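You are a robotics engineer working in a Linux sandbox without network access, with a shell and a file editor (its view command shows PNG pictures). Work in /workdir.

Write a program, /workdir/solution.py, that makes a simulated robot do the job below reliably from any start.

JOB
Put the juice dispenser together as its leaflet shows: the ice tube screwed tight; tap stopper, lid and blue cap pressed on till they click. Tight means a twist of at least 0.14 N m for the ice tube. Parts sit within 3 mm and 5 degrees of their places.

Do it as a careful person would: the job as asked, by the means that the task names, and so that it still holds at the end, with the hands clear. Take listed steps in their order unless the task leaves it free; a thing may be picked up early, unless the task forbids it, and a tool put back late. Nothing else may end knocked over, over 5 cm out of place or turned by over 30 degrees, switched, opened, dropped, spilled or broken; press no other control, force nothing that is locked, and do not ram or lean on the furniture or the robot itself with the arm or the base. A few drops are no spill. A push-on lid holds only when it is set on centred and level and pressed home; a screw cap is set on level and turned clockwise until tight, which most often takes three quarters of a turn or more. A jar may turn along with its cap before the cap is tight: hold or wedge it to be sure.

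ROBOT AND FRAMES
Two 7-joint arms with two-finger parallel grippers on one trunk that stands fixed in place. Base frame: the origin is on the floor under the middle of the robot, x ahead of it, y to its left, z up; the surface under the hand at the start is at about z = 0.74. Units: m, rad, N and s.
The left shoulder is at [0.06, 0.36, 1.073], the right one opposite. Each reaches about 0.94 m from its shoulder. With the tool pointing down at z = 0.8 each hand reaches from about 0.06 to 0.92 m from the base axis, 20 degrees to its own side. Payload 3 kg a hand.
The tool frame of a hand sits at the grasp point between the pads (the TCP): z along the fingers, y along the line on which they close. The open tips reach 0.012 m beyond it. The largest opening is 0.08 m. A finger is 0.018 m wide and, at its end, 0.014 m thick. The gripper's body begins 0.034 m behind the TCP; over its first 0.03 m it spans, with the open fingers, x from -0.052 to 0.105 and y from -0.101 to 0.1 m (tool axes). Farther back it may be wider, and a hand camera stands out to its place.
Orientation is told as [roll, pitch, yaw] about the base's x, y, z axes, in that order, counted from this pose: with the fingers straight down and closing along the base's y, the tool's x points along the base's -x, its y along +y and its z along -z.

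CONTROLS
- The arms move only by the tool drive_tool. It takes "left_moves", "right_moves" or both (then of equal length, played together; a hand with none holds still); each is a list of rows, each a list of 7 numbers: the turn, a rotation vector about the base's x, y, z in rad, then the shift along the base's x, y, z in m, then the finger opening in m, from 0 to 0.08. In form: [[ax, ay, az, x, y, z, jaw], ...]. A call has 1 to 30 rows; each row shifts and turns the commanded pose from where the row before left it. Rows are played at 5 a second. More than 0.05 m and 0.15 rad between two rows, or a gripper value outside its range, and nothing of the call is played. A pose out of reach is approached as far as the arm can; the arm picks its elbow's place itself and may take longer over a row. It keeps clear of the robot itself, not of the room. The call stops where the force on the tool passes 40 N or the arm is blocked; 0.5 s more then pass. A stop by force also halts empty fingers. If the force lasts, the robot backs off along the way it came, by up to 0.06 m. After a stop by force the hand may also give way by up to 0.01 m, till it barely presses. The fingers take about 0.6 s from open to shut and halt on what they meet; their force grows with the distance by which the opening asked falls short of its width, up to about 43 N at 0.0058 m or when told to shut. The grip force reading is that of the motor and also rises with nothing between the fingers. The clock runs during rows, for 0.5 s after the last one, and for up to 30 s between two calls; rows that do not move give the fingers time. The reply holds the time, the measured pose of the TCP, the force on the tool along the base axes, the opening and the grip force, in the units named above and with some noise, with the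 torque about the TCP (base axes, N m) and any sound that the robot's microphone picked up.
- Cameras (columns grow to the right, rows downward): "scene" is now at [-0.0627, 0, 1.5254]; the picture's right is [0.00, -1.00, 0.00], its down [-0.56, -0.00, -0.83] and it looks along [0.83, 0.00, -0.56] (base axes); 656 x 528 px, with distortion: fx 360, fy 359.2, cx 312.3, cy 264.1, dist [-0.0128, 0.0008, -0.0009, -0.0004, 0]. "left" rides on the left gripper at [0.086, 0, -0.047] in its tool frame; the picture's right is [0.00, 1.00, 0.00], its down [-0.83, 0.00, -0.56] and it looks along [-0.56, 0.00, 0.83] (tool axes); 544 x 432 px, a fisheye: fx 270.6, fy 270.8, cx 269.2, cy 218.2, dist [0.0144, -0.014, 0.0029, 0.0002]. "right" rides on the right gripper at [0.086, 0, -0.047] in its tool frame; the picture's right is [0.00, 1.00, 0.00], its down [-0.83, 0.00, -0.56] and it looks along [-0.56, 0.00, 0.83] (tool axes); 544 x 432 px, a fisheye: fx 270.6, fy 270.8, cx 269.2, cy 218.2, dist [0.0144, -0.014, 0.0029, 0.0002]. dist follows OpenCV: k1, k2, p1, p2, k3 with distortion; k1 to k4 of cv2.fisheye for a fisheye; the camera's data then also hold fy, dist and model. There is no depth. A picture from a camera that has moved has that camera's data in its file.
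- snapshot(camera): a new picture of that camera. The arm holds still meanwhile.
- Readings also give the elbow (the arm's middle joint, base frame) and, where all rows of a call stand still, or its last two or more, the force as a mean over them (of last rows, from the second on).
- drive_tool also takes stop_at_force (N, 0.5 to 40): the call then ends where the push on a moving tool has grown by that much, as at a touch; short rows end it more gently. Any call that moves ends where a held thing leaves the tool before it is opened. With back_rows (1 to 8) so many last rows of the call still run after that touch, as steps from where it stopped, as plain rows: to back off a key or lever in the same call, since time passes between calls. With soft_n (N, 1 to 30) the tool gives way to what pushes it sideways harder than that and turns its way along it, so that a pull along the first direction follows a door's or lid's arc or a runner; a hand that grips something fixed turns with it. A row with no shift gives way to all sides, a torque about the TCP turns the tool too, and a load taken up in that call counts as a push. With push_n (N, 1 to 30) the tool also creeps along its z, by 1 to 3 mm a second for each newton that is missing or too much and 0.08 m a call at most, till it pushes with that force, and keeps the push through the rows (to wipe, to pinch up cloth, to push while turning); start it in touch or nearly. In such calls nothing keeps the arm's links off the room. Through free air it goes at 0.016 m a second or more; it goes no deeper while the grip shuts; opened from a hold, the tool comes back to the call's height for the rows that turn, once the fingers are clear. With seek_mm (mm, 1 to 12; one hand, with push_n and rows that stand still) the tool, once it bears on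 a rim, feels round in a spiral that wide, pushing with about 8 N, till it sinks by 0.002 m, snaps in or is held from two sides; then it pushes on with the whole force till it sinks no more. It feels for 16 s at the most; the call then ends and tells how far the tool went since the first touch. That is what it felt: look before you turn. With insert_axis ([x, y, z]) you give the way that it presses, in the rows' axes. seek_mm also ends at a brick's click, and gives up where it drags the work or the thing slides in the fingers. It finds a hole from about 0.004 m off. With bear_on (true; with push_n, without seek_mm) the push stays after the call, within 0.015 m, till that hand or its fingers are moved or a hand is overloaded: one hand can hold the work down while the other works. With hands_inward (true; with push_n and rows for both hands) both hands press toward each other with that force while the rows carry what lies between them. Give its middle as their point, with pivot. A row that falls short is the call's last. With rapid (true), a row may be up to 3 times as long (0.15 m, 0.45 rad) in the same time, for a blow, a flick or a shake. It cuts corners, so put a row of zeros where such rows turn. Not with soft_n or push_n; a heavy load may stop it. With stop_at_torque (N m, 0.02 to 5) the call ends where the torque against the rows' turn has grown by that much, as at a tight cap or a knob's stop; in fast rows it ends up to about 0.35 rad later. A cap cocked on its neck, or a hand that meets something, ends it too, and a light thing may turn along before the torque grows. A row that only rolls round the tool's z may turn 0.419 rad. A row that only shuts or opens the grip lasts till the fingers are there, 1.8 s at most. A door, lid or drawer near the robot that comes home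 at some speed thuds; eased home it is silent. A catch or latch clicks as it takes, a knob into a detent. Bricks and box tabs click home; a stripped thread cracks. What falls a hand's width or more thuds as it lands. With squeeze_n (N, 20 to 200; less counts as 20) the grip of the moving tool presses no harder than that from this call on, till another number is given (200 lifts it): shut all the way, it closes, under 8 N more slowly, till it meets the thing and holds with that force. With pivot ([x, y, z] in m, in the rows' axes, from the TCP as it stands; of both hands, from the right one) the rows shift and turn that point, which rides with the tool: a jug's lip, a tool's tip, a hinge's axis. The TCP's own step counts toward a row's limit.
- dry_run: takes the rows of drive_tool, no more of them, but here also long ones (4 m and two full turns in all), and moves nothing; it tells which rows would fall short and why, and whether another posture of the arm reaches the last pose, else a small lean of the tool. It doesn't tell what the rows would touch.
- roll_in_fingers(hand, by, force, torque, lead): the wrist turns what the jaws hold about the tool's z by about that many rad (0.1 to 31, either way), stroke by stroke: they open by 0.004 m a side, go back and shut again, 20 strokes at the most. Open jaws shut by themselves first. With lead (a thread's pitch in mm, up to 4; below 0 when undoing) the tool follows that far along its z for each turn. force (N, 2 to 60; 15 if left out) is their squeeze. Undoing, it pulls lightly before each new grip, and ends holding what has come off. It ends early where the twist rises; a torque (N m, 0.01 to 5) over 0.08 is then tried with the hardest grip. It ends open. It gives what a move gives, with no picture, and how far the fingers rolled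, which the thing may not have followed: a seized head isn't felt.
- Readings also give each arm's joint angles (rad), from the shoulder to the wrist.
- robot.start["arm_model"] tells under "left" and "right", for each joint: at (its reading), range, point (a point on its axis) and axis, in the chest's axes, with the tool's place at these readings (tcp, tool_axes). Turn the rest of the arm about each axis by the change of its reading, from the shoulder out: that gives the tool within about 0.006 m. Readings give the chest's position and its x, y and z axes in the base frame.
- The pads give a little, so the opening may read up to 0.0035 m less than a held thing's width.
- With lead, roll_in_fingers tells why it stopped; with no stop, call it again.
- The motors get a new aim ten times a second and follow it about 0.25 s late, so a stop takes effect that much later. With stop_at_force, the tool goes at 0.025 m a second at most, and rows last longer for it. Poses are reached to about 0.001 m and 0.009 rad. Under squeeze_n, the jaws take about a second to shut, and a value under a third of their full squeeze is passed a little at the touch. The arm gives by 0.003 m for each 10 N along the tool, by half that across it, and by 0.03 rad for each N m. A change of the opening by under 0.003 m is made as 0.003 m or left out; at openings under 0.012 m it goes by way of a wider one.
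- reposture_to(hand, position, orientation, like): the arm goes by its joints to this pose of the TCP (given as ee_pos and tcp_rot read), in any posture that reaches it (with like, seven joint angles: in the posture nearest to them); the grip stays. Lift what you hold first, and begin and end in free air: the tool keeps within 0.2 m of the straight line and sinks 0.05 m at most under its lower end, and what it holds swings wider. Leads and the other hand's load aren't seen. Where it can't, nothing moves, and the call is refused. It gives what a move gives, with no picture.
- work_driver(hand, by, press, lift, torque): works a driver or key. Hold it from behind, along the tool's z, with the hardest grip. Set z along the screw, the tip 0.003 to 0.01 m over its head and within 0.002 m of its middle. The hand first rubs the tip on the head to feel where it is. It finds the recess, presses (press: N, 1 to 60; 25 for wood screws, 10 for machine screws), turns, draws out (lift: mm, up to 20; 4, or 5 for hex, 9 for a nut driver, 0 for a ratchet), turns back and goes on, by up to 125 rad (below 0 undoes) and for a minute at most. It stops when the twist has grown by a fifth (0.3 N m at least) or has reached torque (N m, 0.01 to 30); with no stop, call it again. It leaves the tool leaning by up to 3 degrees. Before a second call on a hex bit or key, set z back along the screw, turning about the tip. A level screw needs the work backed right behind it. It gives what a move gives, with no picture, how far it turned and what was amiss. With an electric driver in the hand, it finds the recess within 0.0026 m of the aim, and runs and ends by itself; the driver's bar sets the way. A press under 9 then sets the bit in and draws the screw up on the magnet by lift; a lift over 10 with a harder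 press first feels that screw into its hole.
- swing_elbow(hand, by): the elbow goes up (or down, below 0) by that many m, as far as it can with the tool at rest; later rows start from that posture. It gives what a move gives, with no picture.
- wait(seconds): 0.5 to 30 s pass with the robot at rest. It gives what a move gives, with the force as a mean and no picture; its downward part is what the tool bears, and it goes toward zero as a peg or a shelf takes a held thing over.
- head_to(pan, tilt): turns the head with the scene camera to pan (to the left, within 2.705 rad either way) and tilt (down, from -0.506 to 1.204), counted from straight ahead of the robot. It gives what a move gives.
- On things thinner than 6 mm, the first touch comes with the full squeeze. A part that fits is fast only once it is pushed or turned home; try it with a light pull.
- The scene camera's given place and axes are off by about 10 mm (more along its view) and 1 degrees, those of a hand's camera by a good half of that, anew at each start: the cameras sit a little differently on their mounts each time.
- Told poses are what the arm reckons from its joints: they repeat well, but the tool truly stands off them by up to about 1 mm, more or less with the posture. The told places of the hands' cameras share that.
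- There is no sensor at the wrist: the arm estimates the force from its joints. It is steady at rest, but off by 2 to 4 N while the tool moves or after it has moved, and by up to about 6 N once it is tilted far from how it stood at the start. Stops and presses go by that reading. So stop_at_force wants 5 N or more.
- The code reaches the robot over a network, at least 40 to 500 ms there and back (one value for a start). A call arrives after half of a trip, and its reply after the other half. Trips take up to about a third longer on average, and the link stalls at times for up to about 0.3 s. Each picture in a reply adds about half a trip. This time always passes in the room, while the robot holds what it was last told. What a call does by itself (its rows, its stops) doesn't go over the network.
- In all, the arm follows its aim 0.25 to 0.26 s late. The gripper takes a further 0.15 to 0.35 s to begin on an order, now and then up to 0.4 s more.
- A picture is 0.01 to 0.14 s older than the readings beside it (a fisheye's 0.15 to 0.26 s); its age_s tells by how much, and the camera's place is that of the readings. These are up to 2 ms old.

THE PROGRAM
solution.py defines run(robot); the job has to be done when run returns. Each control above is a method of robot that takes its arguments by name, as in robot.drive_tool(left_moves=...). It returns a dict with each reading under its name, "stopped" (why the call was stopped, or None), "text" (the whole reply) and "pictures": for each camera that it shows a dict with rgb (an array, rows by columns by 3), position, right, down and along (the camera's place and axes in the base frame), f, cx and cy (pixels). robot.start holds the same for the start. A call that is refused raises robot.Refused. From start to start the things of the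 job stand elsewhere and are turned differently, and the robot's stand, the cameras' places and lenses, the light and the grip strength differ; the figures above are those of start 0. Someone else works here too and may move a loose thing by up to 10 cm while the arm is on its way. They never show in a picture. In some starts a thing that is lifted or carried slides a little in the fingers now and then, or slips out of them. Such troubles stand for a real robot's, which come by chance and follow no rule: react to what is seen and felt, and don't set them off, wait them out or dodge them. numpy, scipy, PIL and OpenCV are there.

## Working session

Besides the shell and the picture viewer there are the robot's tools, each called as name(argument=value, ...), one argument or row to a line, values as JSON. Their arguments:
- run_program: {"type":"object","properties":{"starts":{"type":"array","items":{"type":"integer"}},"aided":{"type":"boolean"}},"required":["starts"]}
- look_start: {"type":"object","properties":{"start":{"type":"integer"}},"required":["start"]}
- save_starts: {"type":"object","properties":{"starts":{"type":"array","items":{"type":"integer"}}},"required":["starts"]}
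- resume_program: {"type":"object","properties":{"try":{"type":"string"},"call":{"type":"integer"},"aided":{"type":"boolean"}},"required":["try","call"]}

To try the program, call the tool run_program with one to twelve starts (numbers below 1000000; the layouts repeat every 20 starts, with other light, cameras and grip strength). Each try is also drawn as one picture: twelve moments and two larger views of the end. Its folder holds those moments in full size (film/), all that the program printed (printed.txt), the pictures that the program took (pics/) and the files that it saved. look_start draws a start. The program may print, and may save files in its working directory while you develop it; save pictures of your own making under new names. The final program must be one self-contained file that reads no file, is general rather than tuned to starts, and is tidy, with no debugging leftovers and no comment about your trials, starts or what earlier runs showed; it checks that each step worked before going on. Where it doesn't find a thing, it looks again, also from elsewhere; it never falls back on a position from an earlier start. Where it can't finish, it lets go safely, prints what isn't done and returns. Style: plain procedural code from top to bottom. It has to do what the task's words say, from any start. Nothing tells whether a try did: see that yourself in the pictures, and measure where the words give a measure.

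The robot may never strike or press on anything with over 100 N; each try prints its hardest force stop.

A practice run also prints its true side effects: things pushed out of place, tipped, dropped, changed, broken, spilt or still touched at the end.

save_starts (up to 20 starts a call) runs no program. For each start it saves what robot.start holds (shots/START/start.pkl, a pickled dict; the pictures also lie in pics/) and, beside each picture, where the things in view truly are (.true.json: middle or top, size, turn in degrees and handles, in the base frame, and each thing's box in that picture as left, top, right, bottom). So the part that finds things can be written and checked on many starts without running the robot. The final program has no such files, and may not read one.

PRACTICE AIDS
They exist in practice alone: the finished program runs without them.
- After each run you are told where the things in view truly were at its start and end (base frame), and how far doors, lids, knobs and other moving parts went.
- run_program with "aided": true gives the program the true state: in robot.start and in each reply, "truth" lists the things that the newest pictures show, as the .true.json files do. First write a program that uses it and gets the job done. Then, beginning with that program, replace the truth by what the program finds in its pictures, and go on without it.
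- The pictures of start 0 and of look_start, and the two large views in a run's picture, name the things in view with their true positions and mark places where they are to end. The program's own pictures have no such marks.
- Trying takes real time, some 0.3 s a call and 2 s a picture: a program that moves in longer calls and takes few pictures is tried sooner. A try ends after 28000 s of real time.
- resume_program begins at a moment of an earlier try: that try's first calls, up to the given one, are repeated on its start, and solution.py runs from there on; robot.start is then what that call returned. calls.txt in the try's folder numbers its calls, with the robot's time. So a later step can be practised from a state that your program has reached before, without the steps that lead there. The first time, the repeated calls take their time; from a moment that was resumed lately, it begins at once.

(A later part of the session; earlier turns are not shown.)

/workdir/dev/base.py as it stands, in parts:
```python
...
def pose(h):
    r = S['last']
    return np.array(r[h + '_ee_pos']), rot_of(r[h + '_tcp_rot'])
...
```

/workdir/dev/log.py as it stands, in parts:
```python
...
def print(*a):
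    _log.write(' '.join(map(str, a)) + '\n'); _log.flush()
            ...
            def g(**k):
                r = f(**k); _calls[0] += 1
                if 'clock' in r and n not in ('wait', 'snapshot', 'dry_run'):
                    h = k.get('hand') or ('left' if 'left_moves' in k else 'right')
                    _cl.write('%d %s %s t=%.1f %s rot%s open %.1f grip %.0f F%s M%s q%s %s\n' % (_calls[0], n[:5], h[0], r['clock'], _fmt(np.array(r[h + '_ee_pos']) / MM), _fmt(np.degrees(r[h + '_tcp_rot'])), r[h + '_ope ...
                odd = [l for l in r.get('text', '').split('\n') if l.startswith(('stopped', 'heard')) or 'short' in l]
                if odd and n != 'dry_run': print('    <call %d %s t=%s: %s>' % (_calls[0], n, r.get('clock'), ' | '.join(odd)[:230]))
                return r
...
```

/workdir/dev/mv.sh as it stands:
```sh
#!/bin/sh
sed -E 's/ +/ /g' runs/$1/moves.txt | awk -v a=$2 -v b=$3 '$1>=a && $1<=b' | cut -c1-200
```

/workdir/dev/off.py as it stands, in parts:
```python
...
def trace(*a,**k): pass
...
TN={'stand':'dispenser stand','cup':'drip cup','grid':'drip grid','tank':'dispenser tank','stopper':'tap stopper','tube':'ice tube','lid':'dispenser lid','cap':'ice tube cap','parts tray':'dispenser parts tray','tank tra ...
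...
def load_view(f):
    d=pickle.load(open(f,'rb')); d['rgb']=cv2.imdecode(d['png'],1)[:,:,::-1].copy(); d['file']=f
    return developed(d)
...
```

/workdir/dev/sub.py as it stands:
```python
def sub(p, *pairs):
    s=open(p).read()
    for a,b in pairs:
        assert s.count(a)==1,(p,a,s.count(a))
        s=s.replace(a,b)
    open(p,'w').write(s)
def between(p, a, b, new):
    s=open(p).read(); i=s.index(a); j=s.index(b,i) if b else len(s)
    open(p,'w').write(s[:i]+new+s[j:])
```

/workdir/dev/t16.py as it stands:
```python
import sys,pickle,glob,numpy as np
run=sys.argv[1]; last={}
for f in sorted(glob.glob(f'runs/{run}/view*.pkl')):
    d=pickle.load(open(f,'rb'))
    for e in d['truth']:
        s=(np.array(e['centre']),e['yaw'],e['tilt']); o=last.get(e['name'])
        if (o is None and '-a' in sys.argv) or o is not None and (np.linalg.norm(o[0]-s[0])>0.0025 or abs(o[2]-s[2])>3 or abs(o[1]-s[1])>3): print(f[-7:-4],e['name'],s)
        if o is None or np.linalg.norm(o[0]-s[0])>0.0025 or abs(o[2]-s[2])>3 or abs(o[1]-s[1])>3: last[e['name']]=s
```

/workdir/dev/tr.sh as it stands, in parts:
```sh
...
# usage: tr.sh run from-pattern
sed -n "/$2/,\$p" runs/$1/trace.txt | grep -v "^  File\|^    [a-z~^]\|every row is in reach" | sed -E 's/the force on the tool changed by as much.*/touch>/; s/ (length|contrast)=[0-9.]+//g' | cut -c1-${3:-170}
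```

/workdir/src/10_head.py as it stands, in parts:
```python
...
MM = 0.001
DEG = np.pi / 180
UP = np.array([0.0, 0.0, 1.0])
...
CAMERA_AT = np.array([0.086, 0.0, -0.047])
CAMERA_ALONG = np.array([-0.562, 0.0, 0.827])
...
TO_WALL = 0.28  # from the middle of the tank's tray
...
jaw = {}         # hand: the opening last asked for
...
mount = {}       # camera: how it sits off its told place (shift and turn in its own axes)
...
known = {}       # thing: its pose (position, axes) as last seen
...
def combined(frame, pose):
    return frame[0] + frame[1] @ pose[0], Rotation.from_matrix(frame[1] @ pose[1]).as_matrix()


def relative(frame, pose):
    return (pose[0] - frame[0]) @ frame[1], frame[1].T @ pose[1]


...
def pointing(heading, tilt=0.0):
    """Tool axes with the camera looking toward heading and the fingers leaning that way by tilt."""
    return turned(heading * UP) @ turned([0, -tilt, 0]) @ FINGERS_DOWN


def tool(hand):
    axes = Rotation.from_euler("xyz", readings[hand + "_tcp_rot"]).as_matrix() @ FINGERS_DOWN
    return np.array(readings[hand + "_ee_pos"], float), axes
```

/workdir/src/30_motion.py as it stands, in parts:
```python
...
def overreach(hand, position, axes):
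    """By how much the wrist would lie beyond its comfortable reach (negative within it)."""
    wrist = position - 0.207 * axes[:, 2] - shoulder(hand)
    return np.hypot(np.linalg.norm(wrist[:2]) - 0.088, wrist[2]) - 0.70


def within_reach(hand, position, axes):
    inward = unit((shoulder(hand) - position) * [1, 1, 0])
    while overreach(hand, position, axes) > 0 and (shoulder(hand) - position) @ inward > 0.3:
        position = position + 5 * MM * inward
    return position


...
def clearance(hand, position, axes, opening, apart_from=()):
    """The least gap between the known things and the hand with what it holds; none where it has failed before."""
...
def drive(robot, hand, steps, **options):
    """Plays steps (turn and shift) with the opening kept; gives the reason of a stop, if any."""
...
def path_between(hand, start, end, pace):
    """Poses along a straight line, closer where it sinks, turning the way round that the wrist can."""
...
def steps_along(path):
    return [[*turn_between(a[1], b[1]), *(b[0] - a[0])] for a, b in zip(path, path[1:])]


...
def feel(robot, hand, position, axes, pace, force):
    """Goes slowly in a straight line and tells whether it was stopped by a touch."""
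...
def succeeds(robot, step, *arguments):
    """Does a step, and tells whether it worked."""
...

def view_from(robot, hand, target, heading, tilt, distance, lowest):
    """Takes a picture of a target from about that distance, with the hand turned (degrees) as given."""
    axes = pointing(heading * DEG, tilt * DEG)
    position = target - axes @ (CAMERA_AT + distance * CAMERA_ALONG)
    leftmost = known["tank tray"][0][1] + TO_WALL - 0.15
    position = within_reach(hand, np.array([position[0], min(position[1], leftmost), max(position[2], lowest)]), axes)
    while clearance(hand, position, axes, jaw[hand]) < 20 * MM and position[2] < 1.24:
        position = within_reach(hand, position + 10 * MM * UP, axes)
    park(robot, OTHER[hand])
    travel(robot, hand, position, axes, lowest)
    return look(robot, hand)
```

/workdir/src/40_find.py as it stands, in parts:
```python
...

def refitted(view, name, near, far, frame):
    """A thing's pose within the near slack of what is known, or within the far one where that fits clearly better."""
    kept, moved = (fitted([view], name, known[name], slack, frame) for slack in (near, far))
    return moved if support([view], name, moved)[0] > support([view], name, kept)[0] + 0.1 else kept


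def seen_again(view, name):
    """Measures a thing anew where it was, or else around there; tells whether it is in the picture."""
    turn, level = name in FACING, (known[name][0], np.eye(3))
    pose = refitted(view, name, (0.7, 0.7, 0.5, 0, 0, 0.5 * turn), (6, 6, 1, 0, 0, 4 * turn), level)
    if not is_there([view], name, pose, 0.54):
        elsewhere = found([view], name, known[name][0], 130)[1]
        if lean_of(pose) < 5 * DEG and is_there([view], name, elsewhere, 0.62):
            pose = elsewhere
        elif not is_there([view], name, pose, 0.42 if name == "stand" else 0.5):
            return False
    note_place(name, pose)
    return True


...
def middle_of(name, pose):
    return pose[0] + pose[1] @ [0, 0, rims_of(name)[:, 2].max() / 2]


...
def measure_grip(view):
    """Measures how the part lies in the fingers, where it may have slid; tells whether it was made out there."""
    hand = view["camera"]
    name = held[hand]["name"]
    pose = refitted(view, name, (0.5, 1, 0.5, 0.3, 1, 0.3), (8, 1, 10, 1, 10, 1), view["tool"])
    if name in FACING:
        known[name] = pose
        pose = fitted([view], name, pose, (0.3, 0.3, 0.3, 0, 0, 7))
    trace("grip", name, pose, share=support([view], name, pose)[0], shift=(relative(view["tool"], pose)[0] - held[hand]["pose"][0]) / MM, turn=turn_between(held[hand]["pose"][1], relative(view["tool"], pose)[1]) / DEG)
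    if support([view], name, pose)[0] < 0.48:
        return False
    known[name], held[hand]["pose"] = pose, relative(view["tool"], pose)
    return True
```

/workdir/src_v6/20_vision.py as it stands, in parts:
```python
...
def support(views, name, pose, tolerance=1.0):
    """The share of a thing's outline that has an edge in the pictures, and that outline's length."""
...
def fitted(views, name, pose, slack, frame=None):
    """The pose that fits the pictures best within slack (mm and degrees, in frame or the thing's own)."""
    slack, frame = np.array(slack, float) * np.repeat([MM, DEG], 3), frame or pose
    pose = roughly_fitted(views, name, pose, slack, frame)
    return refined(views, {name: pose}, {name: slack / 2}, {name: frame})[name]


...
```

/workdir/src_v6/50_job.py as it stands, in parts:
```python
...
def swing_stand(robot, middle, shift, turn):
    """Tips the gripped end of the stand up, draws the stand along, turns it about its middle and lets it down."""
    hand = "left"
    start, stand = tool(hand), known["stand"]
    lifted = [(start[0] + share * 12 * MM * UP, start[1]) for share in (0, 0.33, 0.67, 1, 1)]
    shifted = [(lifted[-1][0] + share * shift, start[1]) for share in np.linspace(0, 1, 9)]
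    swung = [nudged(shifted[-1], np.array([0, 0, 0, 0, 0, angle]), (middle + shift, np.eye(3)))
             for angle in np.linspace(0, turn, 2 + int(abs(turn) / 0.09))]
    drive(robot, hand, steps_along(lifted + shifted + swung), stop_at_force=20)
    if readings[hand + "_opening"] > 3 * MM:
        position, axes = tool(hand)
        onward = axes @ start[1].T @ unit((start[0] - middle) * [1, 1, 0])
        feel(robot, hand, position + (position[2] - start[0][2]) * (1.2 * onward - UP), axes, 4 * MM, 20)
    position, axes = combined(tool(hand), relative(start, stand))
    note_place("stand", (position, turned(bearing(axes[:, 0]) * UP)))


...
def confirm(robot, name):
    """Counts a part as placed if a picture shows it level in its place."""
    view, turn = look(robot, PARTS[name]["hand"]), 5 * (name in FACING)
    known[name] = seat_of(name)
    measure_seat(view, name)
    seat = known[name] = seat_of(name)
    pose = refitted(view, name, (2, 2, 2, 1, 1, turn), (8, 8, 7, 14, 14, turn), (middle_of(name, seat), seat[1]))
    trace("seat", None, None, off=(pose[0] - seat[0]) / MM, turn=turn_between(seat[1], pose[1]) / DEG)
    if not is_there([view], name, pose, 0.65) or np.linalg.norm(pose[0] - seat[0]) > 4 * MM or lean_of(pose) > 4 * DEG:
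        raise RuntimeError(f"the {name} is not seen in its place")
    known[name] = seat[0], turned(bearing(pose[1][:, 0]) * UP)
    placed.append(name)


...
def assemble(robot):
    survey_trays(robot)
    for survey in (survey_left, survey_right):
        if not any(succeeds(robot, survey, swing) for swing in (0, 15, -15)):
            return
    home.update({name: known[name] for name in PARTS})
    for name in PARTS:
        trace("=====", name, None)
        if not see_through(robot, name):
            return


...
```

```bash
cd /workdir; sed -n 1,95p runs/050_start333/trace.txt | sed -E 's/the force on the tool changed by as much.*/touch>/; s/ (length|contrast)=[0-9.]+//g' | cut -c1-170 | grep -v "every row"; sh dev/mv.sh 050_start333 70 112
```

```text
[view 0 scene t=13 call 8]
[view 1 left t=18 call 11]
[view 2 left t=22 call 14]
[view 3 left t=28 call 17]
[view 4 left t=34 call 20]
  found stand ERR(-0.0 0.0 0.7) yaw 0.4 score=1.26 share=0.75
  mount left  shift=(1.9 -3.3 5.4) turn=(-0.2 0.8 0.1) rough=0.30 table=740.38
  leaflet leaflet at(764.8 197.1 740.0) share=0.84
[view 5 left t=48 call 24]
[view 6 left t=54 call 27]
  found tank ERR(-0.3 0.3 0.6) yaw -0.2 score=0.92 share=0.87
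  found tube ERR(1.1 -0.9 -1.0) score=0.94 share=0.74
  is_there tank ERR(-0.3 0.3 0.6) yaw -0.2 share=0.87
  is_there tube ERR(1.1 -0.9 -1.0) share=0.74
[view 7 right t=66 call 32]
[view 8 right t=72 call 35]
[view 9 right t=79 call 39]
[view 10 right t=84 call 42]
  found lid ERR(0.1 -1.4 0.3) score=1.45 share=0.86
  found cup ERR(0.2 -0.1 0.9) score=1.39 share=0.84
  found grid ERR(-0.1 0.0 1.2) score=1.38 share=0.82
  found stopper ERR(0.0 -0.3 0.0) score=1.36 share=0.83
  found cap ERR(-1.3 -1.1 -0.1) score=1.27 share=0.85
  mount right  shift=(0.8 8.1 2.8) turn=(-0.2 0.4 -0.5) rough=0.31 table=740.31
  is_there lid ERR(-0.2 -0.6 0.6) share=0.88
  is_there cup ERR(-0.6 -1.1 0.6) share=0.89
  is_there grid ERR(0.1 -0.9 1.0) share=0.85
  is_there stopper ERR(0.1 -0.5 0.1) share=0.83
  is_there cap ERR(-0.3 -0.8 0.1) share=0.88
  ===== cup 
[view 11 left t=106 call 47]
  is_there stand ERR(-0.2 0.4 0.9) yaw 0.5 share=0.81
[view 12 left t=120 call 56]
  is_there stand ERR(-57.2 26.5 1.0) yaw 4.7 share=0.26
  found stand ERR(0.3 -0.4 0.4) yaw 0.1 score=1.30 share=0.81
  is_there stand ERR(0.3 -0.4 0.4) yaw 0.1 share=0.81
[view 13 left t=125 call 59]
  is_there stand ERR(-0.1 -0.3 0.9) yaw 0.2 share=0.83
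[view 14 left t=146 call 70]
  is_there stand ERR(0.3 0.2 1.2) yaw -0.1 share=0.81
  grasp  how=(-9.0 33.0 9.0) room=6.79 reach=-302.56
[view 15 right t=158 call 76]
  is_there cup ERR(-0.6 -1.4 0.4) share=0.91
  shut  opening=56.90
[view 16 right t=170 call 83]
  grip cup ERR(-1.7 -1.0 0.2) tilt 1.2/0 share=0.88 shift=(1.0 -0.0 -1.1) turn=(0.1 1.0 -0.2)
  is_there stand ERR(0.9 -1.0 0.1) yaw 0.1 share=0.77
[view 17 right t=176 call 87]
  grip cup ERR(-2.7 -0.8 -0.2) tilt 0.2/1 share=0.87 shift=(0.7 0.6 -0.4) turn=(-0.0 0.1 0.1)
  is_there stand ERR(0.7 -1.0 0.5) yaw 0.1 share=0.66
    <call 89 drive_tool t=180.0: stopped in row 5 (right hand): touch>
  lowered  proud=(-0.7 1.2 3.3) heard=[]
Trouble: the cup did not go into its place
Trouble: it found no way there; nothing moved
[view 18 right t=199 call 97]
  grip cup ERR(-2.6 -1.1 0.3) tilt 0.6/2 share=0.85 shift=(-0.1 -0.1 -0.1) turn=(-0.1 -0.2 -0.1)
  is_there stand ERR(1.0 -1.1 0.2) yaw -0.1 share=0.79
[view 19 right t=206 call 101]
  grip cup ERR(-3.5 -1.5 0.1) tilt 0.2/1 share=0.84 shift=(0.6 0.3 -0.3) turn=(-0.0 0.1 -0.0)
  is_there stand ERR(0.8 -1.1 0.5) yaw -0.0 share=0.65
    <call 103 drive_tool t=209.9: stopped in row 5 (right hand): touch>
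  lowered  proud=(0.2 0.7 4.6) heard=[]
Trouble: the cup did not go into its place
Trouble: it found no way there; nothing moved
[view 20 right t=228 call 112]
  grip cup ERR(-0.4 -1.2 0.0) tilt 6.1/6 share=0.84 shift=(-3.9 -1.0 2.9) turn=(0.5 -6.5 1.1)
    <call 114 drive_tool t=233.3: stopped in row 12 (right hand): touch>
  set down cup ERR(-4.6 0.1 -49.6) tilt 0.1/6 proud=(-0.1 0.2 -0.3)
  grasp  how=(-9.0 33.0 9.0) room=6.79 reach=-302.56
[view 21 right t=252 call 123]
  is_there cup ERR(0.1 -1.6 0.3) share=0.91
  shut  opening=56.90
[view 22 right t=264 call 130]
  grip cup ERR(-0.3 -1.2 0.1) tilt 0.5/0 share=0.88 shift=(0.3 -0.4 -0.6) turn=(0.1 0.6 -0.1)
  is_there stand ERR(0.8 -1.4 0.2) yaw -0.0 share=0.78
[view 23 right t=271 call 134]
  grip cup ERR(-1.6 -1.2 -0.1) tilt 0.1/1 share=0.86 shift=(0.5 0.7 -0.4) turn=(-0.2 0.1 -0.4)
  is_there stand ERR(0.9 -0.8 0.6) yaw 0.1 share=0.66
    <call 136 drive_tool t=275.2: stopped in row 8 (right hand): touch>
  lowered  proud=(-0.4 0.0 -0.1) heard=[]
[view 24 right t=282 call 142]
  is_there stand ERR(1.0 -1.0 -0.0) yaw 0.0 share=0.78
  seat  off=(0.9 -0.3 -0.5) turn=(-0.0 -0.2 0.0)
  is_there cup ERR(-0.4 -1.5 -0.1) tilt 0.2/0 share=0.85
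  ===== grid 
  grasp  how=(-27.5 33.0 3.5) room=27.62 reach=-347.24
[view 25 right t=299 call 148]
  is_there grid ERR(-0.1 -1.1 0.8) share=0.83
  shut  opening=56.80
[view 26 right t=312 call 155]
  grip grid ERR(-0.7 -1.3 0.5) tilt 0.9/0 share=0.85 shift=(0.4 -0.5 -0.2) turn=(0.1 -0.9 -0.0)
71 drive l t=150.0 (400.0 601.0 1099.8) rot(0.1 0.1 0.1) open 49.9 grip 0 F(0.5 0.2 -0.8) M[ 0.12 -0.09 0.12] q[ 0.04 -0.51 -0.58 2.42 -0.3 1.18 -0.36] {}
72 repos l t=151.1 (400.3 600.9 1099.8) rot(0.1 0.1 0.1) open 49.9 grip 0 F(0.8 0.3 -0.2) M[ 0.11 -0.04 0.14] q[ 0.04 -0.51 -0.58 2.42 -0.3 1.18 -0.36] {'position': [0.4, 0.6010568636758675, 1.1], 'or
74 drive r t=156.2 (457.4 -14.3 838.2) rot(-0.1 -32.9 -9.1) open 72.0 grip 0 F(0.9 -0.7 0.3) M[-0.01 0.05 0.18] q[-1.34 -0.61 2.14 2.48 -0.35 0.04 1.48] {}
77 drive r t=159.9 (459.2 -14.2 803.4) rot(-0.1 -32.9 -9.0) open 72.0 grip 0 F(0.4 -1.0 1.0) M[ 0.06 -0.01 0.21] q[-1.41 -0.7 2.23 2.44 -0.32 -0.03 1.5 ] {}
78 drive r t=162.2 (458.0 -14.5 768.3) rot(-0.1 -33.4 -9.0) open 72.0 grip 0 F(0.3 -0.1 0.3) M[ 0. -0.08 0.07] q[-1.45 -0.81 2.3 2.41 -0.28 -0.09 1.53] {'stop_at_force': 8}
79 drive r t=164.3 (458.0 -14.4 768.3) rot(0.0 -33.4 -9.0) open 56.9 grip 17 F(0.3 0.1 0.4) M[ 0.01 -0.08 0.05] q[-1.45 -0.81 2.3 2.41 -0.28 -0.09 1.53] {'squeeze_n': 20}
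80 drive r t=165.7 (457.9 -14.6 803.0) rot(0.0 -33.4 -9.1) open 56.9 grip 17 F(-0.5 -1.4 0.3) M[0.03 0.01 0.11] q[-1.4 -0.71 2.22 2.45 -0.3 -0.04 1.49] {}
81 drive r t=168.1 (499.3 173.5 841.8) rot(-0.2 -33.3 20.3) open 56.9 grip 17 F(-0.7 -1.7 0.2) M[-0.03 -0.03 0.22] q[-1.82 -0.7 2.65 1.95 -0.47 0.08 1.12] {}
84 drive r t=172.3 (521.0 179.6 791.1) rot(-0.3 -34.4 20.0) open 56.9 grip 17 F(0.1 0.6 0.0) M[-0.23 0.16 0.12] q[-1.84 -0.87 2.65 1.84 -0.43 0.02 1.13] {}
85 drive r t=174.6 (553.0 189.9 792.2) rot(0.3 -34.5 19.8) open 56.9 grip 17 F(-1.2 -0.5 -0.1) M[-0.04 0.09 0.11] q[-1.94 -0.91 2.72 1.72 -0.41 0.06 1.06] {'stop_at_force': 15}
88 drive r t=178.1 (553.1 190.8 784.8) rot(0.3 -34.6 19.8) open 56.9 grip 17 F(-1.0 -0.4 0.4) M[-0.06 0.06 0.08] q[-1.94 -0.93 2.72 1.71 -0.4 0.05 1.07] {}
89 drive r t=180.0 (552.4 191.5 779.1) rot(0.2 -34.4 19.9) open 56.9 grip 17 F(-0.9 -0.9 0.6) M[-0.01 0.04 0.2 ] q[-1.96 -0.94 2.73 1.7 -0.44 0.06 1.1 ] {'stop_at_force': 6}
91 drive r t=183.1 (553.4 190.1 803.8) rot(0.1 -34.3 19.8) open 56.9 grip 17 F(0.2 -0.9 -0.4) M[0.04 0.12 0.23] q[-1.96 -0.88 2.74 1.73 -0.44 0.08 1.08] {}
92 drive r t=184.4 (520.7 179.6 810.7) rot(0.1 -34.4 19.8) open 56.9 grip 17 F(1.6 -1.4 0.4) M[0.08 0.2 0.27] q[-1.85 -0.82 2.65 1.86 -0.44 0.04 1.13] {}
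93 drive r t=185.7 (521.1 178.3 858.8) rot(0.3 -33.9 20.3) open 56.9 grip 18 F(1.2 -0.9 0.3) M[0.09 0.2 0.15] q[-1.87 -0.7 2.69 1.91 -0.44 0.1 1.05] {}
94 drive r t=190.8 (398.3 -379.9 1099.7) rot(0.3 0.1 -0.3) open 56.9 grip 18 F(0.0 0.3 1.4) M[-0.04 0.16 0.01] q[-2.27 0.97 2.4 2.59 -0.6 1.41 0.5 ] {}
95 drive r t=197.2 (502.0 171.7 842.6) rot(-0.2 -34.8 20.4) open 56.9 grip 17 F(0.4 0.2 -0.2) M[-0.12 0.12 0.07] q[-1.73 -0.74 2.57 1.97 -0.32 0.03 1.02] {}
98 drive r t=202.1 (521.4 180.2 791.0) rot(-0.2 -34.2 20.4) open 56.9 grip 17 F(1.0 -0.9 0.5) M[0.04 0.06 0.17] q[-1.82 -0.88 2.64 1.85 -0.28 0.01 1.01] {}
99 drive r t=204.4 (554.0 190.1 791.0) rot(0.4 -34.2 19.6) open 56.9 grip 17 F(-0.8 -0.4 0.3) M[-0.05 -0.01 -0.03] q[-1.92 -0.92 2.7 1.73 -0.27 0.06 0.96] {'stop_at_force': 15}
102 drive r t=207.8 (554.2 189.9 785.4) rot(0.3 -34.3 20.1) open 56.9 grip 17 F(-0.1 0.0 -0.1) M[-0.13 0.02 0.03] q[-1.92 -0.94 2.7 1.72 -0.27 0.04 0.95] {}
103 drive r t=209.9 (554.1 191.2 780.3) rot(0.4 -34.3 20.1) open 56.9 grip 17 F(1.2 -0.2 0.6) M[-0.12 0.26 0.01] q[-1.92 -0.95 2.7 1.71 -0.26 0.04 0.95] {'stop_at_force': 6}
105 drive r t=212.9 (553.6 190.7 805.3) rot(-0.2 -34.2 20.5) open 56.9 grip 17 F(0.8 -1.0 -0.9) M[-0.06 0.21 0.1 ] q[-1.91 -0.89 2.7 1.74 -0.26 0.07 0.93] {}
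106 drive r t=214.3 (523.2 179.3 809.8) rot(0.0 -34.4 19.8) open 56.9 grip 17 F(0.6 -1.4 -0.5) M[0.05 0.11 0.24] q[-1.81 -0.84 2.63 1.87 -0.26 0.02 0.98] {}
107 drive r t=215.6 (521.2 179.3 860.1) rot(0.9 -34.2 19.9) open 56.9 grip 17 F(0.2 -0.6 0.1) M[-0.05 0.09 0.21] q[-1.81 -0.72 2.63 1.92 -0.26 0.08 0.92] {}
108 drive r t=220.8 (399.3 -378.5 1099.6) rot(0.1 -0.2 0.3) open 56.9 grip 17 F(0.7 0.5 1.4) M[-0.06 0.21 0.08] q[-2.26 0.97 2.4 2.59 -0.61 1.4 0.5 ] {}
110 drive r t=226.3 (460.8 -14.6 817.8) rot(0.0 -34.1 -9.2) open 56.9 grip 17 F(0.6 0.7 -0.1) M[-0.15 0.07 0.04] q[-1.47 -0.62 2.21 2.4 -0.83 0.04 1.9 ] {}
```

```bash
cd /workdir; sh dev/mv.sh 050_start325 9 11; sh dev/mv.sh 050_start330 9 11; sh dev/mv.sh 050_start325 46 66; python3 dev/t16.py 050_start325 | grep -v bottle | head -5
```

```text
9 drive l t=13.6 (356.0 285.9 970.7) rot(0.0 -18.5 0.2) open 80.1 grip 0 F(0.7 -0.8 0.8) M[ 0.25 0.21 -0.07] q[-0.68 -1.72 1.26 3.03 1.45 1.48 -0.57] {}
10 drive l t=14.3 (355.9 282.4 969.5) rot(-0.1 -18.4 0.2) open 80.1 grip 0 F(1.1 0.2 1.2) M[ 0.15 0.23 -0.16] q[-0.68 -1.72 1.26 3.03 1.46 1.48 -0.56] {}
11 drive l t=15.5 (354.3 253.4 959.4) rot(0.0 -19.9 15.1) open 80.1 grip 0 F(0.8 0.2 2.4) M[ 0.08 0.26 -0.05] q[-0.52 -1.59 1.34 3. 1.38 1.28 -0.13] {}
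9 drive l t=13.8 (353.9 272.4 968.6) rot(0.1 -18.7 0.1) open 80.0 grip 0 F(0.6 0.0 -0.2) M[-0.09 0.41 0.12] q[-0.63 -1.72 1.28 3.03 1.46 1.47 -0.52] {}
10 drive l t=14.6 (353.5 270.1 966.5) rot(0.0 -18.6 0.0) open 80.0 grip 0 F(1.4 0.8 -0.1) M[-0.13 0.4 0.11] q[-0.63 -1.72 1.29 3.03 1.47 1.47 -0.52] {}
11 drive l t=15.8 (351.4 243.7 960.1) rot(0.1 -20.1 15.1) open 80.0 grip 0 F(1.5 -0.2 1.1) M[0.02 0.42 0.14] q[-0.49 -1.59 1.34 3. 1.37 1.27 -0.09] {}
46 repos r t=87.5 (400.4 -379.8 1100.1) rot(-0.3 0.1 -0.2) open 80.1 grip 0 F(0.9 -0.2 -0.6) M[-0.03 0.01 -0.02] q[-0.27 -0.69 0.19 2.62 0.12 1.21 -0.17] {'position': [0.4, -0.38, 1.1], 'orientation':
47 drive l t=91.7 (432.2 285.9 959.4) rot(-0.3 0.0 -130.0) open 50.1 grip 0 F(-0.3 0.1 1.9) M[ 0.11 -0.03 -0.06] q[ 0.69 -0.38 -0.52 2.74 -0.27 0.76 -1.87] {}
50 drive l t=94.4 (434.0 286.6 900.5) rot(0.1 0.2 -129.8) open 50.1 grip 0 F(0.3 0.8 1.6) M[-0.12 0.04 0.07] q[ 0.73 -0.19 -0.57 2.78 -0.21 0.53 -1.92] {}
51 drive l t=96.4 (433.1 286.7 870.1) rot(0.1 0.2 -129.8) open 50.1 grip 0 F(-0.3 0.7 2.4) M[-0.1 0.06 -0.02] q[ 0.76 -0.08 -0.59 2.79 -0.12 0.42 -1.99] {'stop_at_force': 8}
52 drive l t=98.0 (433.2 287.0 870.0) rot(0.0 -0.4 -129.5) open 29.1 grip 34 F(-1.8 3.0 4.0) M[ 0.19 -0.14 0.08] q[ 0.76 -0.08 -0.6 2.79 -0.1 0.43 -2. ] {'squeeze_n': 200}
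53 drive l t=105.7 (458.1 291.9 882.5) rot(0.0 -0.1 -49.9) open 29.7 grip 34 F(-0.9 -1.1 -6.6) M[-0.01 0.02 -0.29] q[ 0.71 -0.06 -0.55 2.72 -0.06 0.48 -0.66] {'stop_at_force': 20}
54 drive l t=109.0 (449.1 255.5 882.6) rot(-0.1 0.0 19.6) open 29.7 grip 34 F(0.8 -1.2 -5.3) M[-0.04 0.06 -0.2 ] q[ 0.64 -0.06 -0.39 2.72 -0.04 0.48 0.64] {'stop_at_force': 20}
55 drive l t=110.6 (438.3 250.8 873.8) rot(-0.1 -0.4 19.7) open 29.7 grip 34 F(5.9 -0.1 3.4) M[ 0.29 0.06 -0.3 ] q[ 0.64 -0.05 -0.37 2.75 -0.05 0.43 0.66] {'stop_at_force': 20}
57 drive l t=113.9 (438.2 250.4 874.3) rot(0.0 -0.4 19.6) open 45.6 grip 0 F(-0.5 -0.5 1.0) M[ 0.14 -0.01 -0.02] q[ 0.64 -0.06 -0.37 2.75 -0.06 0.44 0.67] {}
58 drive l t=114.8 (434.9 250.8 949.9) rot(0.0 -0.5 20.1) open 45.6 grip 0 F(0.8 -1.2 -0.5) M[0. 0.12 0.02] q[ 0.6 -0.29 -0.33 2.73 -0.16 0.69 0.75] {}
59 drive l t=115.6 (438.1 249.9 953.5) rot(0.2 0.1 19.6) open 45.6 grip 0 F(0.1 0.4 -0.2) M[-0.1 0.08 0. ] q[ 0.6 -0.29 -0.34 2.7 -0.14 0.72 0.73] {}
60 drive l t=118.3 (399.5 628.5 1100.9) rot(0.0 -0.1 0.0) open 45.6 grip 0 F(0.0 -1.0 0.9) M[ 0.06 -0.07 -0.04] q[ 0.32 -0.59 -0.86 2.36 -0.46 1.23 -0.28] {}
61 repos l t=119.7 (400.0 627.5 1100.2) rot(-0.1 0.2 -0.1) open 45.6 grip 0 F(0.9 -0.2 0.5) M[-0.02 0.12 0.05] q[-0.08 -0.43 -0.53 2.38 -0.23 1.16 -0.48] {'position': [0.4, 0.6278645834143441, 1.1], '
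62 drive r t=122.6 (335.7 56.9 980.1) rot(0.0 14.8 -9.7) open 80.1 grip 0 F(1.0 0.1 0.2) M[-0.15 0. -0.01] q[-0.02 0.06 0.95 2.26 0.22 0.98 0.96] {}
65 drive r t=126.7 (327.5 15.9 980.1) rot(0.1 5.2 59.9) open 80.1 grip 0 F(0.1 -0.1 -0.3) M[-0.03 0.13 -0.04] q[ 0.04 -0.14 0.9 2.4 0.13 0.92 -0.19] {}
012 dispenser stand (array([0.47 , 0.259, 0.808]), -76.0, 0)
018 drip cup (array([0.356, 0.232, 0.827]), -63.0, 1)
019 drip cup (array([0.41 , 0.244, 0.778]), -62.0, 0)
020 drip cup (array([0.41 , 0.244, 0.762]), -63.0, 0)
022 drip grid (array([0.357, 0.231, 0.836]), -45.0, 1)
```

```bash
cd /workdir; cat > dev/t29.py <<'E'
import glob,re,numpy as np
np.set_printoptions(precision=2,suppress=True,linewidth=170)
res={}
num=lambda s:np.array([float(x) for x in s.split()])
for f in sorted(glob.glob('runs/03[1-7]*/trace.txt')+glob.glob('runs/049*/trace.txt')+glob.glob('runs/050*/trace.txt')):
    grips=[];seat=None;pre=None;last=None
    for l in open(f):
        m=re.match(r'  is_there (\w+) ERR\(([^)]*)\)',l)
        if m: last=(m[1],num(m[2]))
        if l.startswith('  shut'): grips=[]; pre=last
        m=re.match(r'  grip (\w+) ERR\(([^)]*)\).*shift=\(([^)]*)\) turn=\(([^)]*)\)',l)
        if m: grips.append((m[1],num(m[2]),num(m[3]),num(m[4])))
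        m=re.match(r'  lowered  proud=\(([^)]*)\)',l)
        if m and len(grips)==2 and pre and pre[0]==grips[0][0] and last[0] in('stand','tank','lid') and all(np.linalg.norm(g[2])<2.5 for g in grips):
            res.setdefault(grips[0][0],[]).append(np.r_[pre[1][:2],grips[0][1][:2],grips[1][1][:2],last[1][:2],grips[0][2],grips[1][2],num(m[1])[2]])
for n,r in res.items():
    r=np.array(r); print(n,len(r))
    for lab,d in (('pre',r[:,0:2]),('peek',r[:,2:4]),('hover',r[:,4:6]),('seat',r[:,6:8]),('hover-seat',r[:,4:6]-r[:,6:8]),('pre-seat',r[:,0:2]-r[:,6:8]),('shift1',r[:,8:11]),('shift2',r[:,11:14])):
        print('   %-10s'%lab,d.mean(0),d.std(0),'max',np.sort(np.linalg.norm(d,axis=1))[-3:])
E
python3 dev/t29.py
```

```text
cup 23
   pre        [-0.08 -0.18] [0.47 0.57] max [1.35 1.52 1.6 ]
   peek       [-0.17 -0.17] [0.62 0.46] max [1.12 1.24 1.97]
   hover      [-0.49 -0.17] [0.72 0.52] max [1.41 2.   2.82]
   seat       [0.55 0.15] [0.69 0.66] max [1.56 1.63 1.71]
   hover-seat [-1.04 -0.33] [0.88 0.55] max [2.44 2.53 3.41]
   pre-seat   [-0.63 -0.33] [0.61 0.67] max [1.58 1.61 1.66]
   shift1     [-0.   -0.03 -0.19] [0.47 0.41 0.44] max [1.02 1.16 1.49]
   shift2     [ 0.22  0.07 -0.18] [0.23 0.25 0.25] max [0.95 0.96 1.  ]
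grid 22
   pre        [ 0.06 -0.02] [0.39 0.57] max [1.04 1.1  1.61]
   peek       [0.17 0.04] [0.7  0.63] max [1.53 1.53 1.63]
   hover      [0.   0.01] [0.94 0.62] max [1.73 2.06 2.12]
   seat       [0.59 0.35] [0.74 0.62] max [1.49 1.7  2.16]
   hover-seat [-0.58 -0.33] [0.99 0.6 ] max [1.84 2.01 3.5 ]
   pre-seat   [-0.53 -0.36] [0.73 0.81] max [1.8  1.88 1.93]
   shift1     [-0.32 -0.07  0.09] [0.4  0.62 0.32] max [1.14 1.18 1.8 ]
   shift2     [ 0.06  0.02 -0.11] [0.42 0.22 0.28] max [0.82 0.86 0.93]
tank 20
   pre        [ 0.01 -0.43] [0.53 0.57] max [1.32 1.39 1.49]
   peek       [ 0.12 -0.13] [0.55 0.6 ] max [1.14 1.36 1.52]
   hover      [ 0.08 -0.29] [0.5  0.69] max [1.4  1.61 1.8 ]
   seat       [-0.04 -0.19] [0.66 0.73] max [1.41 1.42 1.55]
   hover-seat [ 0.12 -0.1 ] [0.42 0.59] max [1.12 1.17 1.33]
   pre-seat   [ 0.05 -0.23] [0.48 0.62] max [1.22 1.25 1.33]
   shift1     [-0.29  0.83  0.17] [0.55 0.51 0.38] max [1.67 1.75 1.81]
   shift2     [-0.04  0.04  0.06] [0.16 0.24 0.31] max [0.58 0.59 0.79]
stopper 23
   pre        [-0.37  0.38] [0.49 0.54] max [1.3  1.78 2.  ]
   peek       [-0.14  0.03] [0.71 0.51] max [1.5  1.55 1.66]
   hover      [-0.28  0.12] [0.72 0.55] max [1.22 1.39 2.53]
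   seat       [0.17 0.35] [0.7  0.63] max [1.3  1.61 1.84]
   hover-seat [-0.45 -0.23] [0.61 0.47] max [1.43 1.51 1.57]
   pre-seat   [-0.53  0.03] [0.49 0.52] max [1.36 1.53 1.58]
   shift1     [-0.43  0.04 -0.26] [0.26 0.58 0.43] max [1.36 1.48 1.53]
   shift2     [ 0.04  0.04 -0.01] [0.32 0.12 0.18] max [0.64 0.66 0.75]
tube 23
   pre        [ 0.93 -0.1 ] [0.65 0.68] max [1.7  1.78 2.86]
   peek       [ 0.7  -0.14] [0.48 0.58] max [1.55 1.61 1.63]
   hover      [ 0.54 -0.07] [0.55 0.54] max [1.5  1.5  2.04]
   seat       [ 0.03 -0.33] [0.48 0.48] max [1.12 1.4  1.6 ]
   hover-seat [0.51 0.27] [0.48 0.35] max [1.3  1.3  1.46]
   pre-seat   [0.9  0.23] [0.54 0.52] max [1.72 1.8  2.06]
   shift1     [ 0.53 -0.03 -0.75] [0.29 0.44 0.26] max [1.28 1.45 1.66]
   shift2     [ 0.13  0.04 -0.26] [0.2  0.18 0.25] max [0.64 0.73 1.18]
lid 20
   pre        [-0.18  0.1 ] [0.49 0.56] max [1.2  1.3  1.36]
   peek       [0.14 0.4 ] [0.56 0.54] max [1.41 1.48 1.52]
   hover      [0.13 0.35] [0.61 0.62] max [1.53 1.56 1.6 ]
   seat       [-0.24 -0.42] [0.59 0.85] max [1.41 2.02 3.59]
   hover-seat [0.37 0.76] [0.41 0.91] max [2.02 2.16 3.41]
   pre-seat   [0.06 0.52] [0.44 0.85] max [1.46 1.84 3.3 ]
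   shift1     [-0.52  0.08  0.07] [0.29 0.5  0.28] max [1.12 1.15 1.42]
   shift2     [ 0.02  0.02 -0.02] [0.08 0.11 0.1 ] max [0.22 0.22 0.28]
cap 20
   pre        [-0.24 -0.24] [0.61 0.64] max [1.55 1.57 2.37]
   peek       [-0.5  -0.29] [0.68 0.69] max [1.57 1.66 1.7 ]
   hover      [-0.45 -0.37] [0.53 0.64] max [1.55 1.61 2.28]
   seat       [0.15 0.37] [0.57 0.56] max [1.33 1.35 1.71]
   hover-seat [-0.6  -0.73] [0.43 0.4 ] max [1.51 1.57 1.86]
   pre-seat   [-0.39 -0.61] [0.52 0.36] max [1.21 1.44 1.84]
   shift1     [ 0.23 -0.11 -0.29] [0.53 0.64 0.57] max [1.75 2.05 2.09]
   shift2     [ 0.07 -0.03  0.  ] [0.54 0.16 0.29] max [0.76 0.79 1.92]
```

```bash
cd /workdir; python3 - <<'E'
exec(open('dev/sub.py').read())
between('src/30_motion.py','def view_from','    while clearance(hand, position, axes, jaw[hand]) < 20','''def view_from(robot, hand, target, heading, tilt, distance, lowest):
    """Takes a picture of a target from about that distance, with the hand turned (degrees) as given.

    The hand leans less where the arm would else have to fold up too tightly.
    """
    leftmost = known["tank tray"][0][1] + TO_WALL - 0.15
    for lean in range(tilt, -26, -5):
        axes = pointing(heading * DEG, lean * DEG)
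        x, y, z = target - axes @ (CAMERA_AT + distance * CAMERA_ALONG)
        position = within_reach(hand, np.array([x, min(y, leftmost), max(z, lowest)]), axes)
        if overreach(hand, position, axes) > -0.46:
            break
''')
sub('src/50_job.py',('''        feel(robot, hand, position + (position[2] - start[0][2]) * (1.2 * onward - UP), axes, 4 * MM, 20)
''','''        down = position + (position[2] - start[0][2]) * (1.2 * onward - UP), axes
        drive(robot, hand, steps_along(path_between(hand, tool(hand), down, 4 * MM)), stop_at_force=20)
'''),
('''    for survey in (survey_left, survey_right):
        if not any(succeeds(robot, survey, swing) for swing in (0, 15, -15)):
''','''    for hand, survey in (("left", survey_left), ("right", survey_right)):
        if not any(succeeds(robot, park, hand) and succeeds(robot, survey, swing) for swing in (0, 15, -15, 30, 0)):
'''))
E
sed -n '/^def view_from/,$p' src/30_motion.py
cat > dev/t30.py <<'E'
import sys,re; sys.path.insert(0,'dev')
from off import *
import off,copy
SL={'now':(0.5,1,0.5,0.3,1,0.3),'half':(0.25,0.7,0.25,0.2,0.5,0.2),'tiny':(0.12,0.5,0.12,0.1,0.3,0.1)}
def mid(name,pose,t): return pose[0]+pose[1]@np.array([{'stand':0.035,'tank':0.0235}.get(name,0),0,t['size'][2]/2])
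res={}
for run in sorted(glob.glob('runs/049*')+glob.glob('runs/050*')):
    idx=None;seq=[];last=None
    for l in open(run+'/trace.txt'):
        m=re.match(r'\[view (\d+)',l)
        if m: idx=int(m[1])
        m=re.match(r'  is_there (stand|tank|lid) ERR\(([^)]*)\)',l)
        if m: last=np.array([float(x) for x in m[2].split()])
        if l.startswith('  shut'): seq=[]
        m=re.match(r'  grip (\w+) ERR',l)
        if m: seq.append((idx,m[1]))
        if l.startswith('  lowered') and len(seq)==2:
            name=seq[0][1]; vs=[load_view(run+'/view%03d.pkl'%i) for i,_ in seq]; hand=vs[0]['camera']
            t=[e for e in vs[1]['truth'] if e['name']==TN[name]]
            if not t: continue
            for lab,sl in SL.items():
                g=vs[0]['held'][hand]['pose']
                for v in vs:
                    known.clear(); known.update(v['known']); mount.update(v['mount'])
                    known[name]=combined(v['tool'],g)
                    p=refitted(v,name,sl,(8,1,10,1,10,1),v['tool']); g=relative(v['tool'],p)
                res.setdefault((name,lab),[]).append(((mid(name,p,t[0])-t[0]['centre'])/MM-last))
for k,r in res.items():
    r=np.array(r); print(k,len(r),r.mean(0),r.std(0),np.sort(np.linalg.norm(r[:,:2],axis=1))[-4:])
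E
python3 dev/t30.py
```

```text
def view_from(robot, hand, target, heading, tilt, distance, lowest):
    """Takes a picture of a target from about that distance, with the hand turned (degrees) as given.

    The hand leans less where the arm would else have to fold up too tightly.
    """
    leftmost = known["tank tray"][0][1] + TO_WALL - 0.15
    for lean in range(tilt, -26, -5):
        axes = pointing(heading * DEG, lean * DEG)
        x, y, z = target - axes @ (CAMERA_AT + distance * CAMERA_ALONG)
        position = within_reach(hand, np.array([x, min(y, leftmost), max(z, lowest)]), axes)
        if overreach(hand, position, axes) > -0.46:
            break
    while clearance(hand, position, axes, jaw[hand]) < 20 * MM and position[2] < 1.24:
        position = within_reach(hand, position + 10 * MM * UP, axes)
    park(robot, OTHER[hand])
    travel(robot, hand, position, axes, lowest)
    return look(robot, hand)
('cup', 'now') 24 [-1.04 -0.29 -0.34] [0.85 0.56 0.36] [1.84 2.41 2.53 3.39]
('cup', 'half') 24 [-0.73 -0.22 -0.47] [0.59 0.53 0.4 ] [1.55 1.58 1.77 1.93]
('cup', 'tiny') 24 [-0.77 -0.29 -0.47] [0.6  0.64 0.38] [1.56 1.94 1.96 2.14]
('grid', 'now') 23 [-0.7  -0.39 -0.42] [1.12 0.64 0.49] [1.83 1.98 3.52 3.73]
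('grid', 'half') 23 [-0.43 -0.23 -0.52] [0.88 0.5  0.51] [1.2  1.59 2.31 2.91]
('grid', 'tiny') 23 [-0.73 -0.34 -0.48] [1.22 0.61 0.58] [1.59 2.41 3.39 4.36]
('tank', 'now') 23 [ 0.1  -0.05 -0.54] [0.44 0.56 0.83] [1.1  1.11 1.27 1.28]
('tank', 'half') 23 [ 0.06 -0.02 -0.49] [0.45 0.58 0.81] [1.12 1.15 1.25 1.25]
('tank', 'tiny') 23 [ 0.02 -0.02 -0.51] [0.44 0.6  0.83] [1.03 1.16 1.19 1.61]
('stopper', 'now') 23 [-0.46 -0.23 -0.42] [0.61 0.47 0.39] [1.37 1.42 1.52 1.59]
('stopper', 'half') 23 [-0.78 -0.33 -0.39] [1.05 0.57 0.34] [1.6  1.85 1.92 5.07]
('stopper', 'tiny') 23 [-0.74 -0.31 -0.39] [1.15 0.59 0.36] [1.49 1.6  1.66 5.41]
('tube', 'now') 23 [ 0.51  0.26 -0.47] [0.48 0.36 0.4 ] [1.28 1.3  1.33 1.42]
('tube', 'half') 23 [ 0.6   0.26 -0.74] [0.55 0.36 0.62] [1.33 1.38 1.46 1.56]
('tube', 'tiny') 23 [ 0.57  0.26 -0.67] [0.58 0.36 0.77] [1.39 1.39 1.48 1.6 ]
('lid', 'now') 23 [ 0.33  0.78 -0.54] [0.43 0.91 0.6 ] [1.98 2.12 2.2  3.45]
('lid', 'half') 23 [ 0.33  0.77 -0.54] [0.43 0.91 0.6 ] [1.98 2.12 2.19 3.44]
('lid', 'tiny') 23 [ 0.31  0.76 -0.51] [0.43 0.91 0.59] [1.97 2.11 2.16 3.43]
('cap', 'now') 22 [-0.62 -0.77  0.2 ] [0.55 0.44 0.27] [1.52 1.58 1.92 2.5 ]
('cap', 'half') 22 [-0.55 -0.65  0.09] [0.58 0.45 0.34] [1.42 1.44 1.76 2.45]
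('cap', 'tiny') 22 [-0.57 -0.72  0.19] [0.52 0.41 0.35] [1.27 1.41 1.65 2.32]
```

```bash
cd /workdir; python3 - <<'E'
exec(open('dev/sub.py').read())
between('src/40_find.py','def refitted','def seen_again','''def refitted(view, name, frame, *slacks):
    """A thing's pose within the first slack of what is known, or within a wider one where that fits clearly better."""
    poses = [fitted([view], name, known[name], slack, frame) for slack in slacks]
    scores = [support([view], name, pose)[0] for pose in poses] - 0.1 * np.linspace(0, 1, len(slacks)) ** 1.5
    return poses[scores.argmax()]


''')
sub('src/40_find.py',
('refitted(view, name, (0.7, 0.7, 0.5, 0, 0, 0.5 * turn), (6, 6, 1, 0, 0, 4 * turn), level)','refitted(view, name, level, (0.7, 0.7, 0.5, 0, 0, 0.5 * turn), (6, 6, 1, 0, 0, 4 * turn))'),
('''refitted(view, name, (0.5, 1, 0.5, 0.3, 1, 0.3), (8, 1, 10, 1, 10, 1), view["tool"])''','''refitted(view, name, view["tool"],
                    (0.25, 0.7, 0.25, 0.2, 0.5, 0.2), (0.7, 1, 0.7, 0.3, 1.5, 0.3), (8, 1, 10, 1, 10, 1))'''))
sub('src/50_job.py',
('refitted(view, name, (2, 2, 2, 1, 1, turn), (8, 8, 7, 14, 14, turn), (middle_of(name, seat), seat[1]))','refitted(view, name, (middle_of(name, seat), seat[1]), (2, 2, 2, 1, 1, turn), (8, 8, 7, 14, 14, turn))'))
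E
sed -i "s/^SL=.*/SL={'now':[(0.5,1,0.5,0.3,1,0.3)],'three':[(0.25,0.7,0.25,0.2,0.5,0.2),(0.7,1,0.7,0.3,1.5,0.3)],'3b':[(0.25,0.7,0.25,0.2,0.5,0.2),(0.5,1,0.5,0.3,1,0.3)]}/; s/refitted(v,name,sl,(8,1,10,1,10,1),v\['tool'\])/refitted(v,name,v['tool'],*sl,(8,1,10,1,10,1))/" dev/t30.py; python3 dev/t30.py
```

```text
('cup', 'now') 24 [-1.04 -0.29 -0.34] [0.85 0.56 0.36] [1.84 2.41 2.53 3.39]
('cup', 'three') 24 [-0.87 -0.24 -0.41] [0.8  0.56 0.36] [1.77 1.93 2.2  3.28]
('cup', '3b') 24 [-0.79 -0.25 -0.43] [0.6  0.56 0.39] [1.58 1.77 1.93 2.1 ]
('grid', 'now') 23 [-0.7  -0.39 -0.42] [1.12 0.64 0.49] [1.83 1.98 3.52 3.73]
('grid', 'three') 23 [-0.53 -0.28 -0.45] [1.06 0.56 0.47] [1.59 2.18 2.91 3.62]
('grid', '3b') 23 [-0.58 -0.26 -0.45] [1.01 0.55 0.47] [1.59 1.69 2.91 3.73]
('tank', 'now') 23 [ 0.1  -0.05 -0.54] [0.44 0.56 0.83] [1.1  1.11 1.27 1.28]
('tank', 'three') 23 [ 0.06 -0.02 -0.47] [0.45 0.58 0.83] [1.12 1.15 1.25 1.25]
('tank', '3b') 23 [ 0.06 -0.02 -0.49] [0.45 0.58 0.81] [1.12 1.15 1.25 1.25]
('stopper', 'now') 23 [-0.46 -0.23 -0.42] [0.61 0.47 0.39] [1.37 1.42 1.52 1.59]
('stopper', 'three') 23 [-0.55 -0.25 -0.39] [0.65 0.48 0.34] [1.35 1.6  1.85 1.92]
('stopper', '3b') 23 [-0.58 -0.27 -0.39] [0.62 0.48 0.34] [1.35 1.6  1.85 1.92]
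('tube', 'now') 23 [ 0.51  0.26 -0.47] [0.48 0.36 0.4 ] [1.28 1.3  1.33 1.42]
('tube', 'three') 23 [ 0.53  0.26 -0.44] [0.42 0.36 0.34] [1.23 1.26 1.32 1.33]
('tube', '3b') 23 [ 0.61  0.26 -0.61] [0.46 0.37 0.45] [1.32 1.32 1.33 1.34]
('lid', 'now') 23 [ 0.33  0.78 -0.54] [0.43 0.91 0.6 ] [1.98 2.12 2.2  3.45]
('lid', 'three') 23 [ 0.33  0.78 -0.54] [0.43 0.91 0.6 ] [1.98 2.12 2.22 3.44]
('lid', '3b') 23 [ 0.33  0.78 -0.54] [0.43 0.91 0.6 ] [1.98 2.12 2.21 3.44]
('cap', 'now') 22 [-0.62 -0.77  0.2 ] [0.55 0.44 0.27] [1.52 1.58 1.92 2.5 ]
('cap', 'three') 22 [-0.62 -0.76  0.18] [0.56 0.4  0.31] [1.56 1.76 1.89 2.45]
('cap', '3b') 22 [-0.59 -0.73  0.14] [0.59 0.43 0.34] [1.42 1.76 1.83 2.45]
```

```bash
cd /workdir; sed -i 's/(0.7, 1, 0.7, 0.3, 1.5, 0.3), (8, 1, 10/(0.5, 1, 0.5, 0.3, 1, 0.3), (8, 1, 10/' src/40_find.py; grep -n "refitted" -A1 src/*.py | cut -c1-170; sh dev/mk.sh; cp -r src src_v7
```

```text
src/40_find.py:143:def refitted(view, name, frame, *slacks):
src/40_find.py-144-    """A thing's pose within the first slack of what is known, or within a wider one where that fits clearly better."""
--
src/40_find.py:153:    pose = refitted(view, name, level, (0.7, 0.7, 0.5, 0, 0, 0.5 * turn), (6, 6, 1, 0, 0, 4 * turn))
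src/40_find.py-154-    if not is_there([view], name, pose, 0.54):
--
src/40_find.py:279:    pose = refitted(view, name, view["tool"],
src/40_find.py-280-                    (0.25, 0.7, 0.25, 0.2, 0.5, 0.2), (0.5, 1, 0.5, 0.3, 1, 0.3), (8, 1, 10, 1, 10, 1))
--
src/50_job.py:259:    pose = refitted(view, name, (middle_of(name, seat), seat[1]), (2, 2, 2, 1, 1, turn), (8, 8, 7, 14, 14, turn))
src/50_job.py-260-    trace("seat", None, None, off=(pose[0] - seat[0]) / MM, turn=turn_between(seat[1], pose[1]) / DEG)
```

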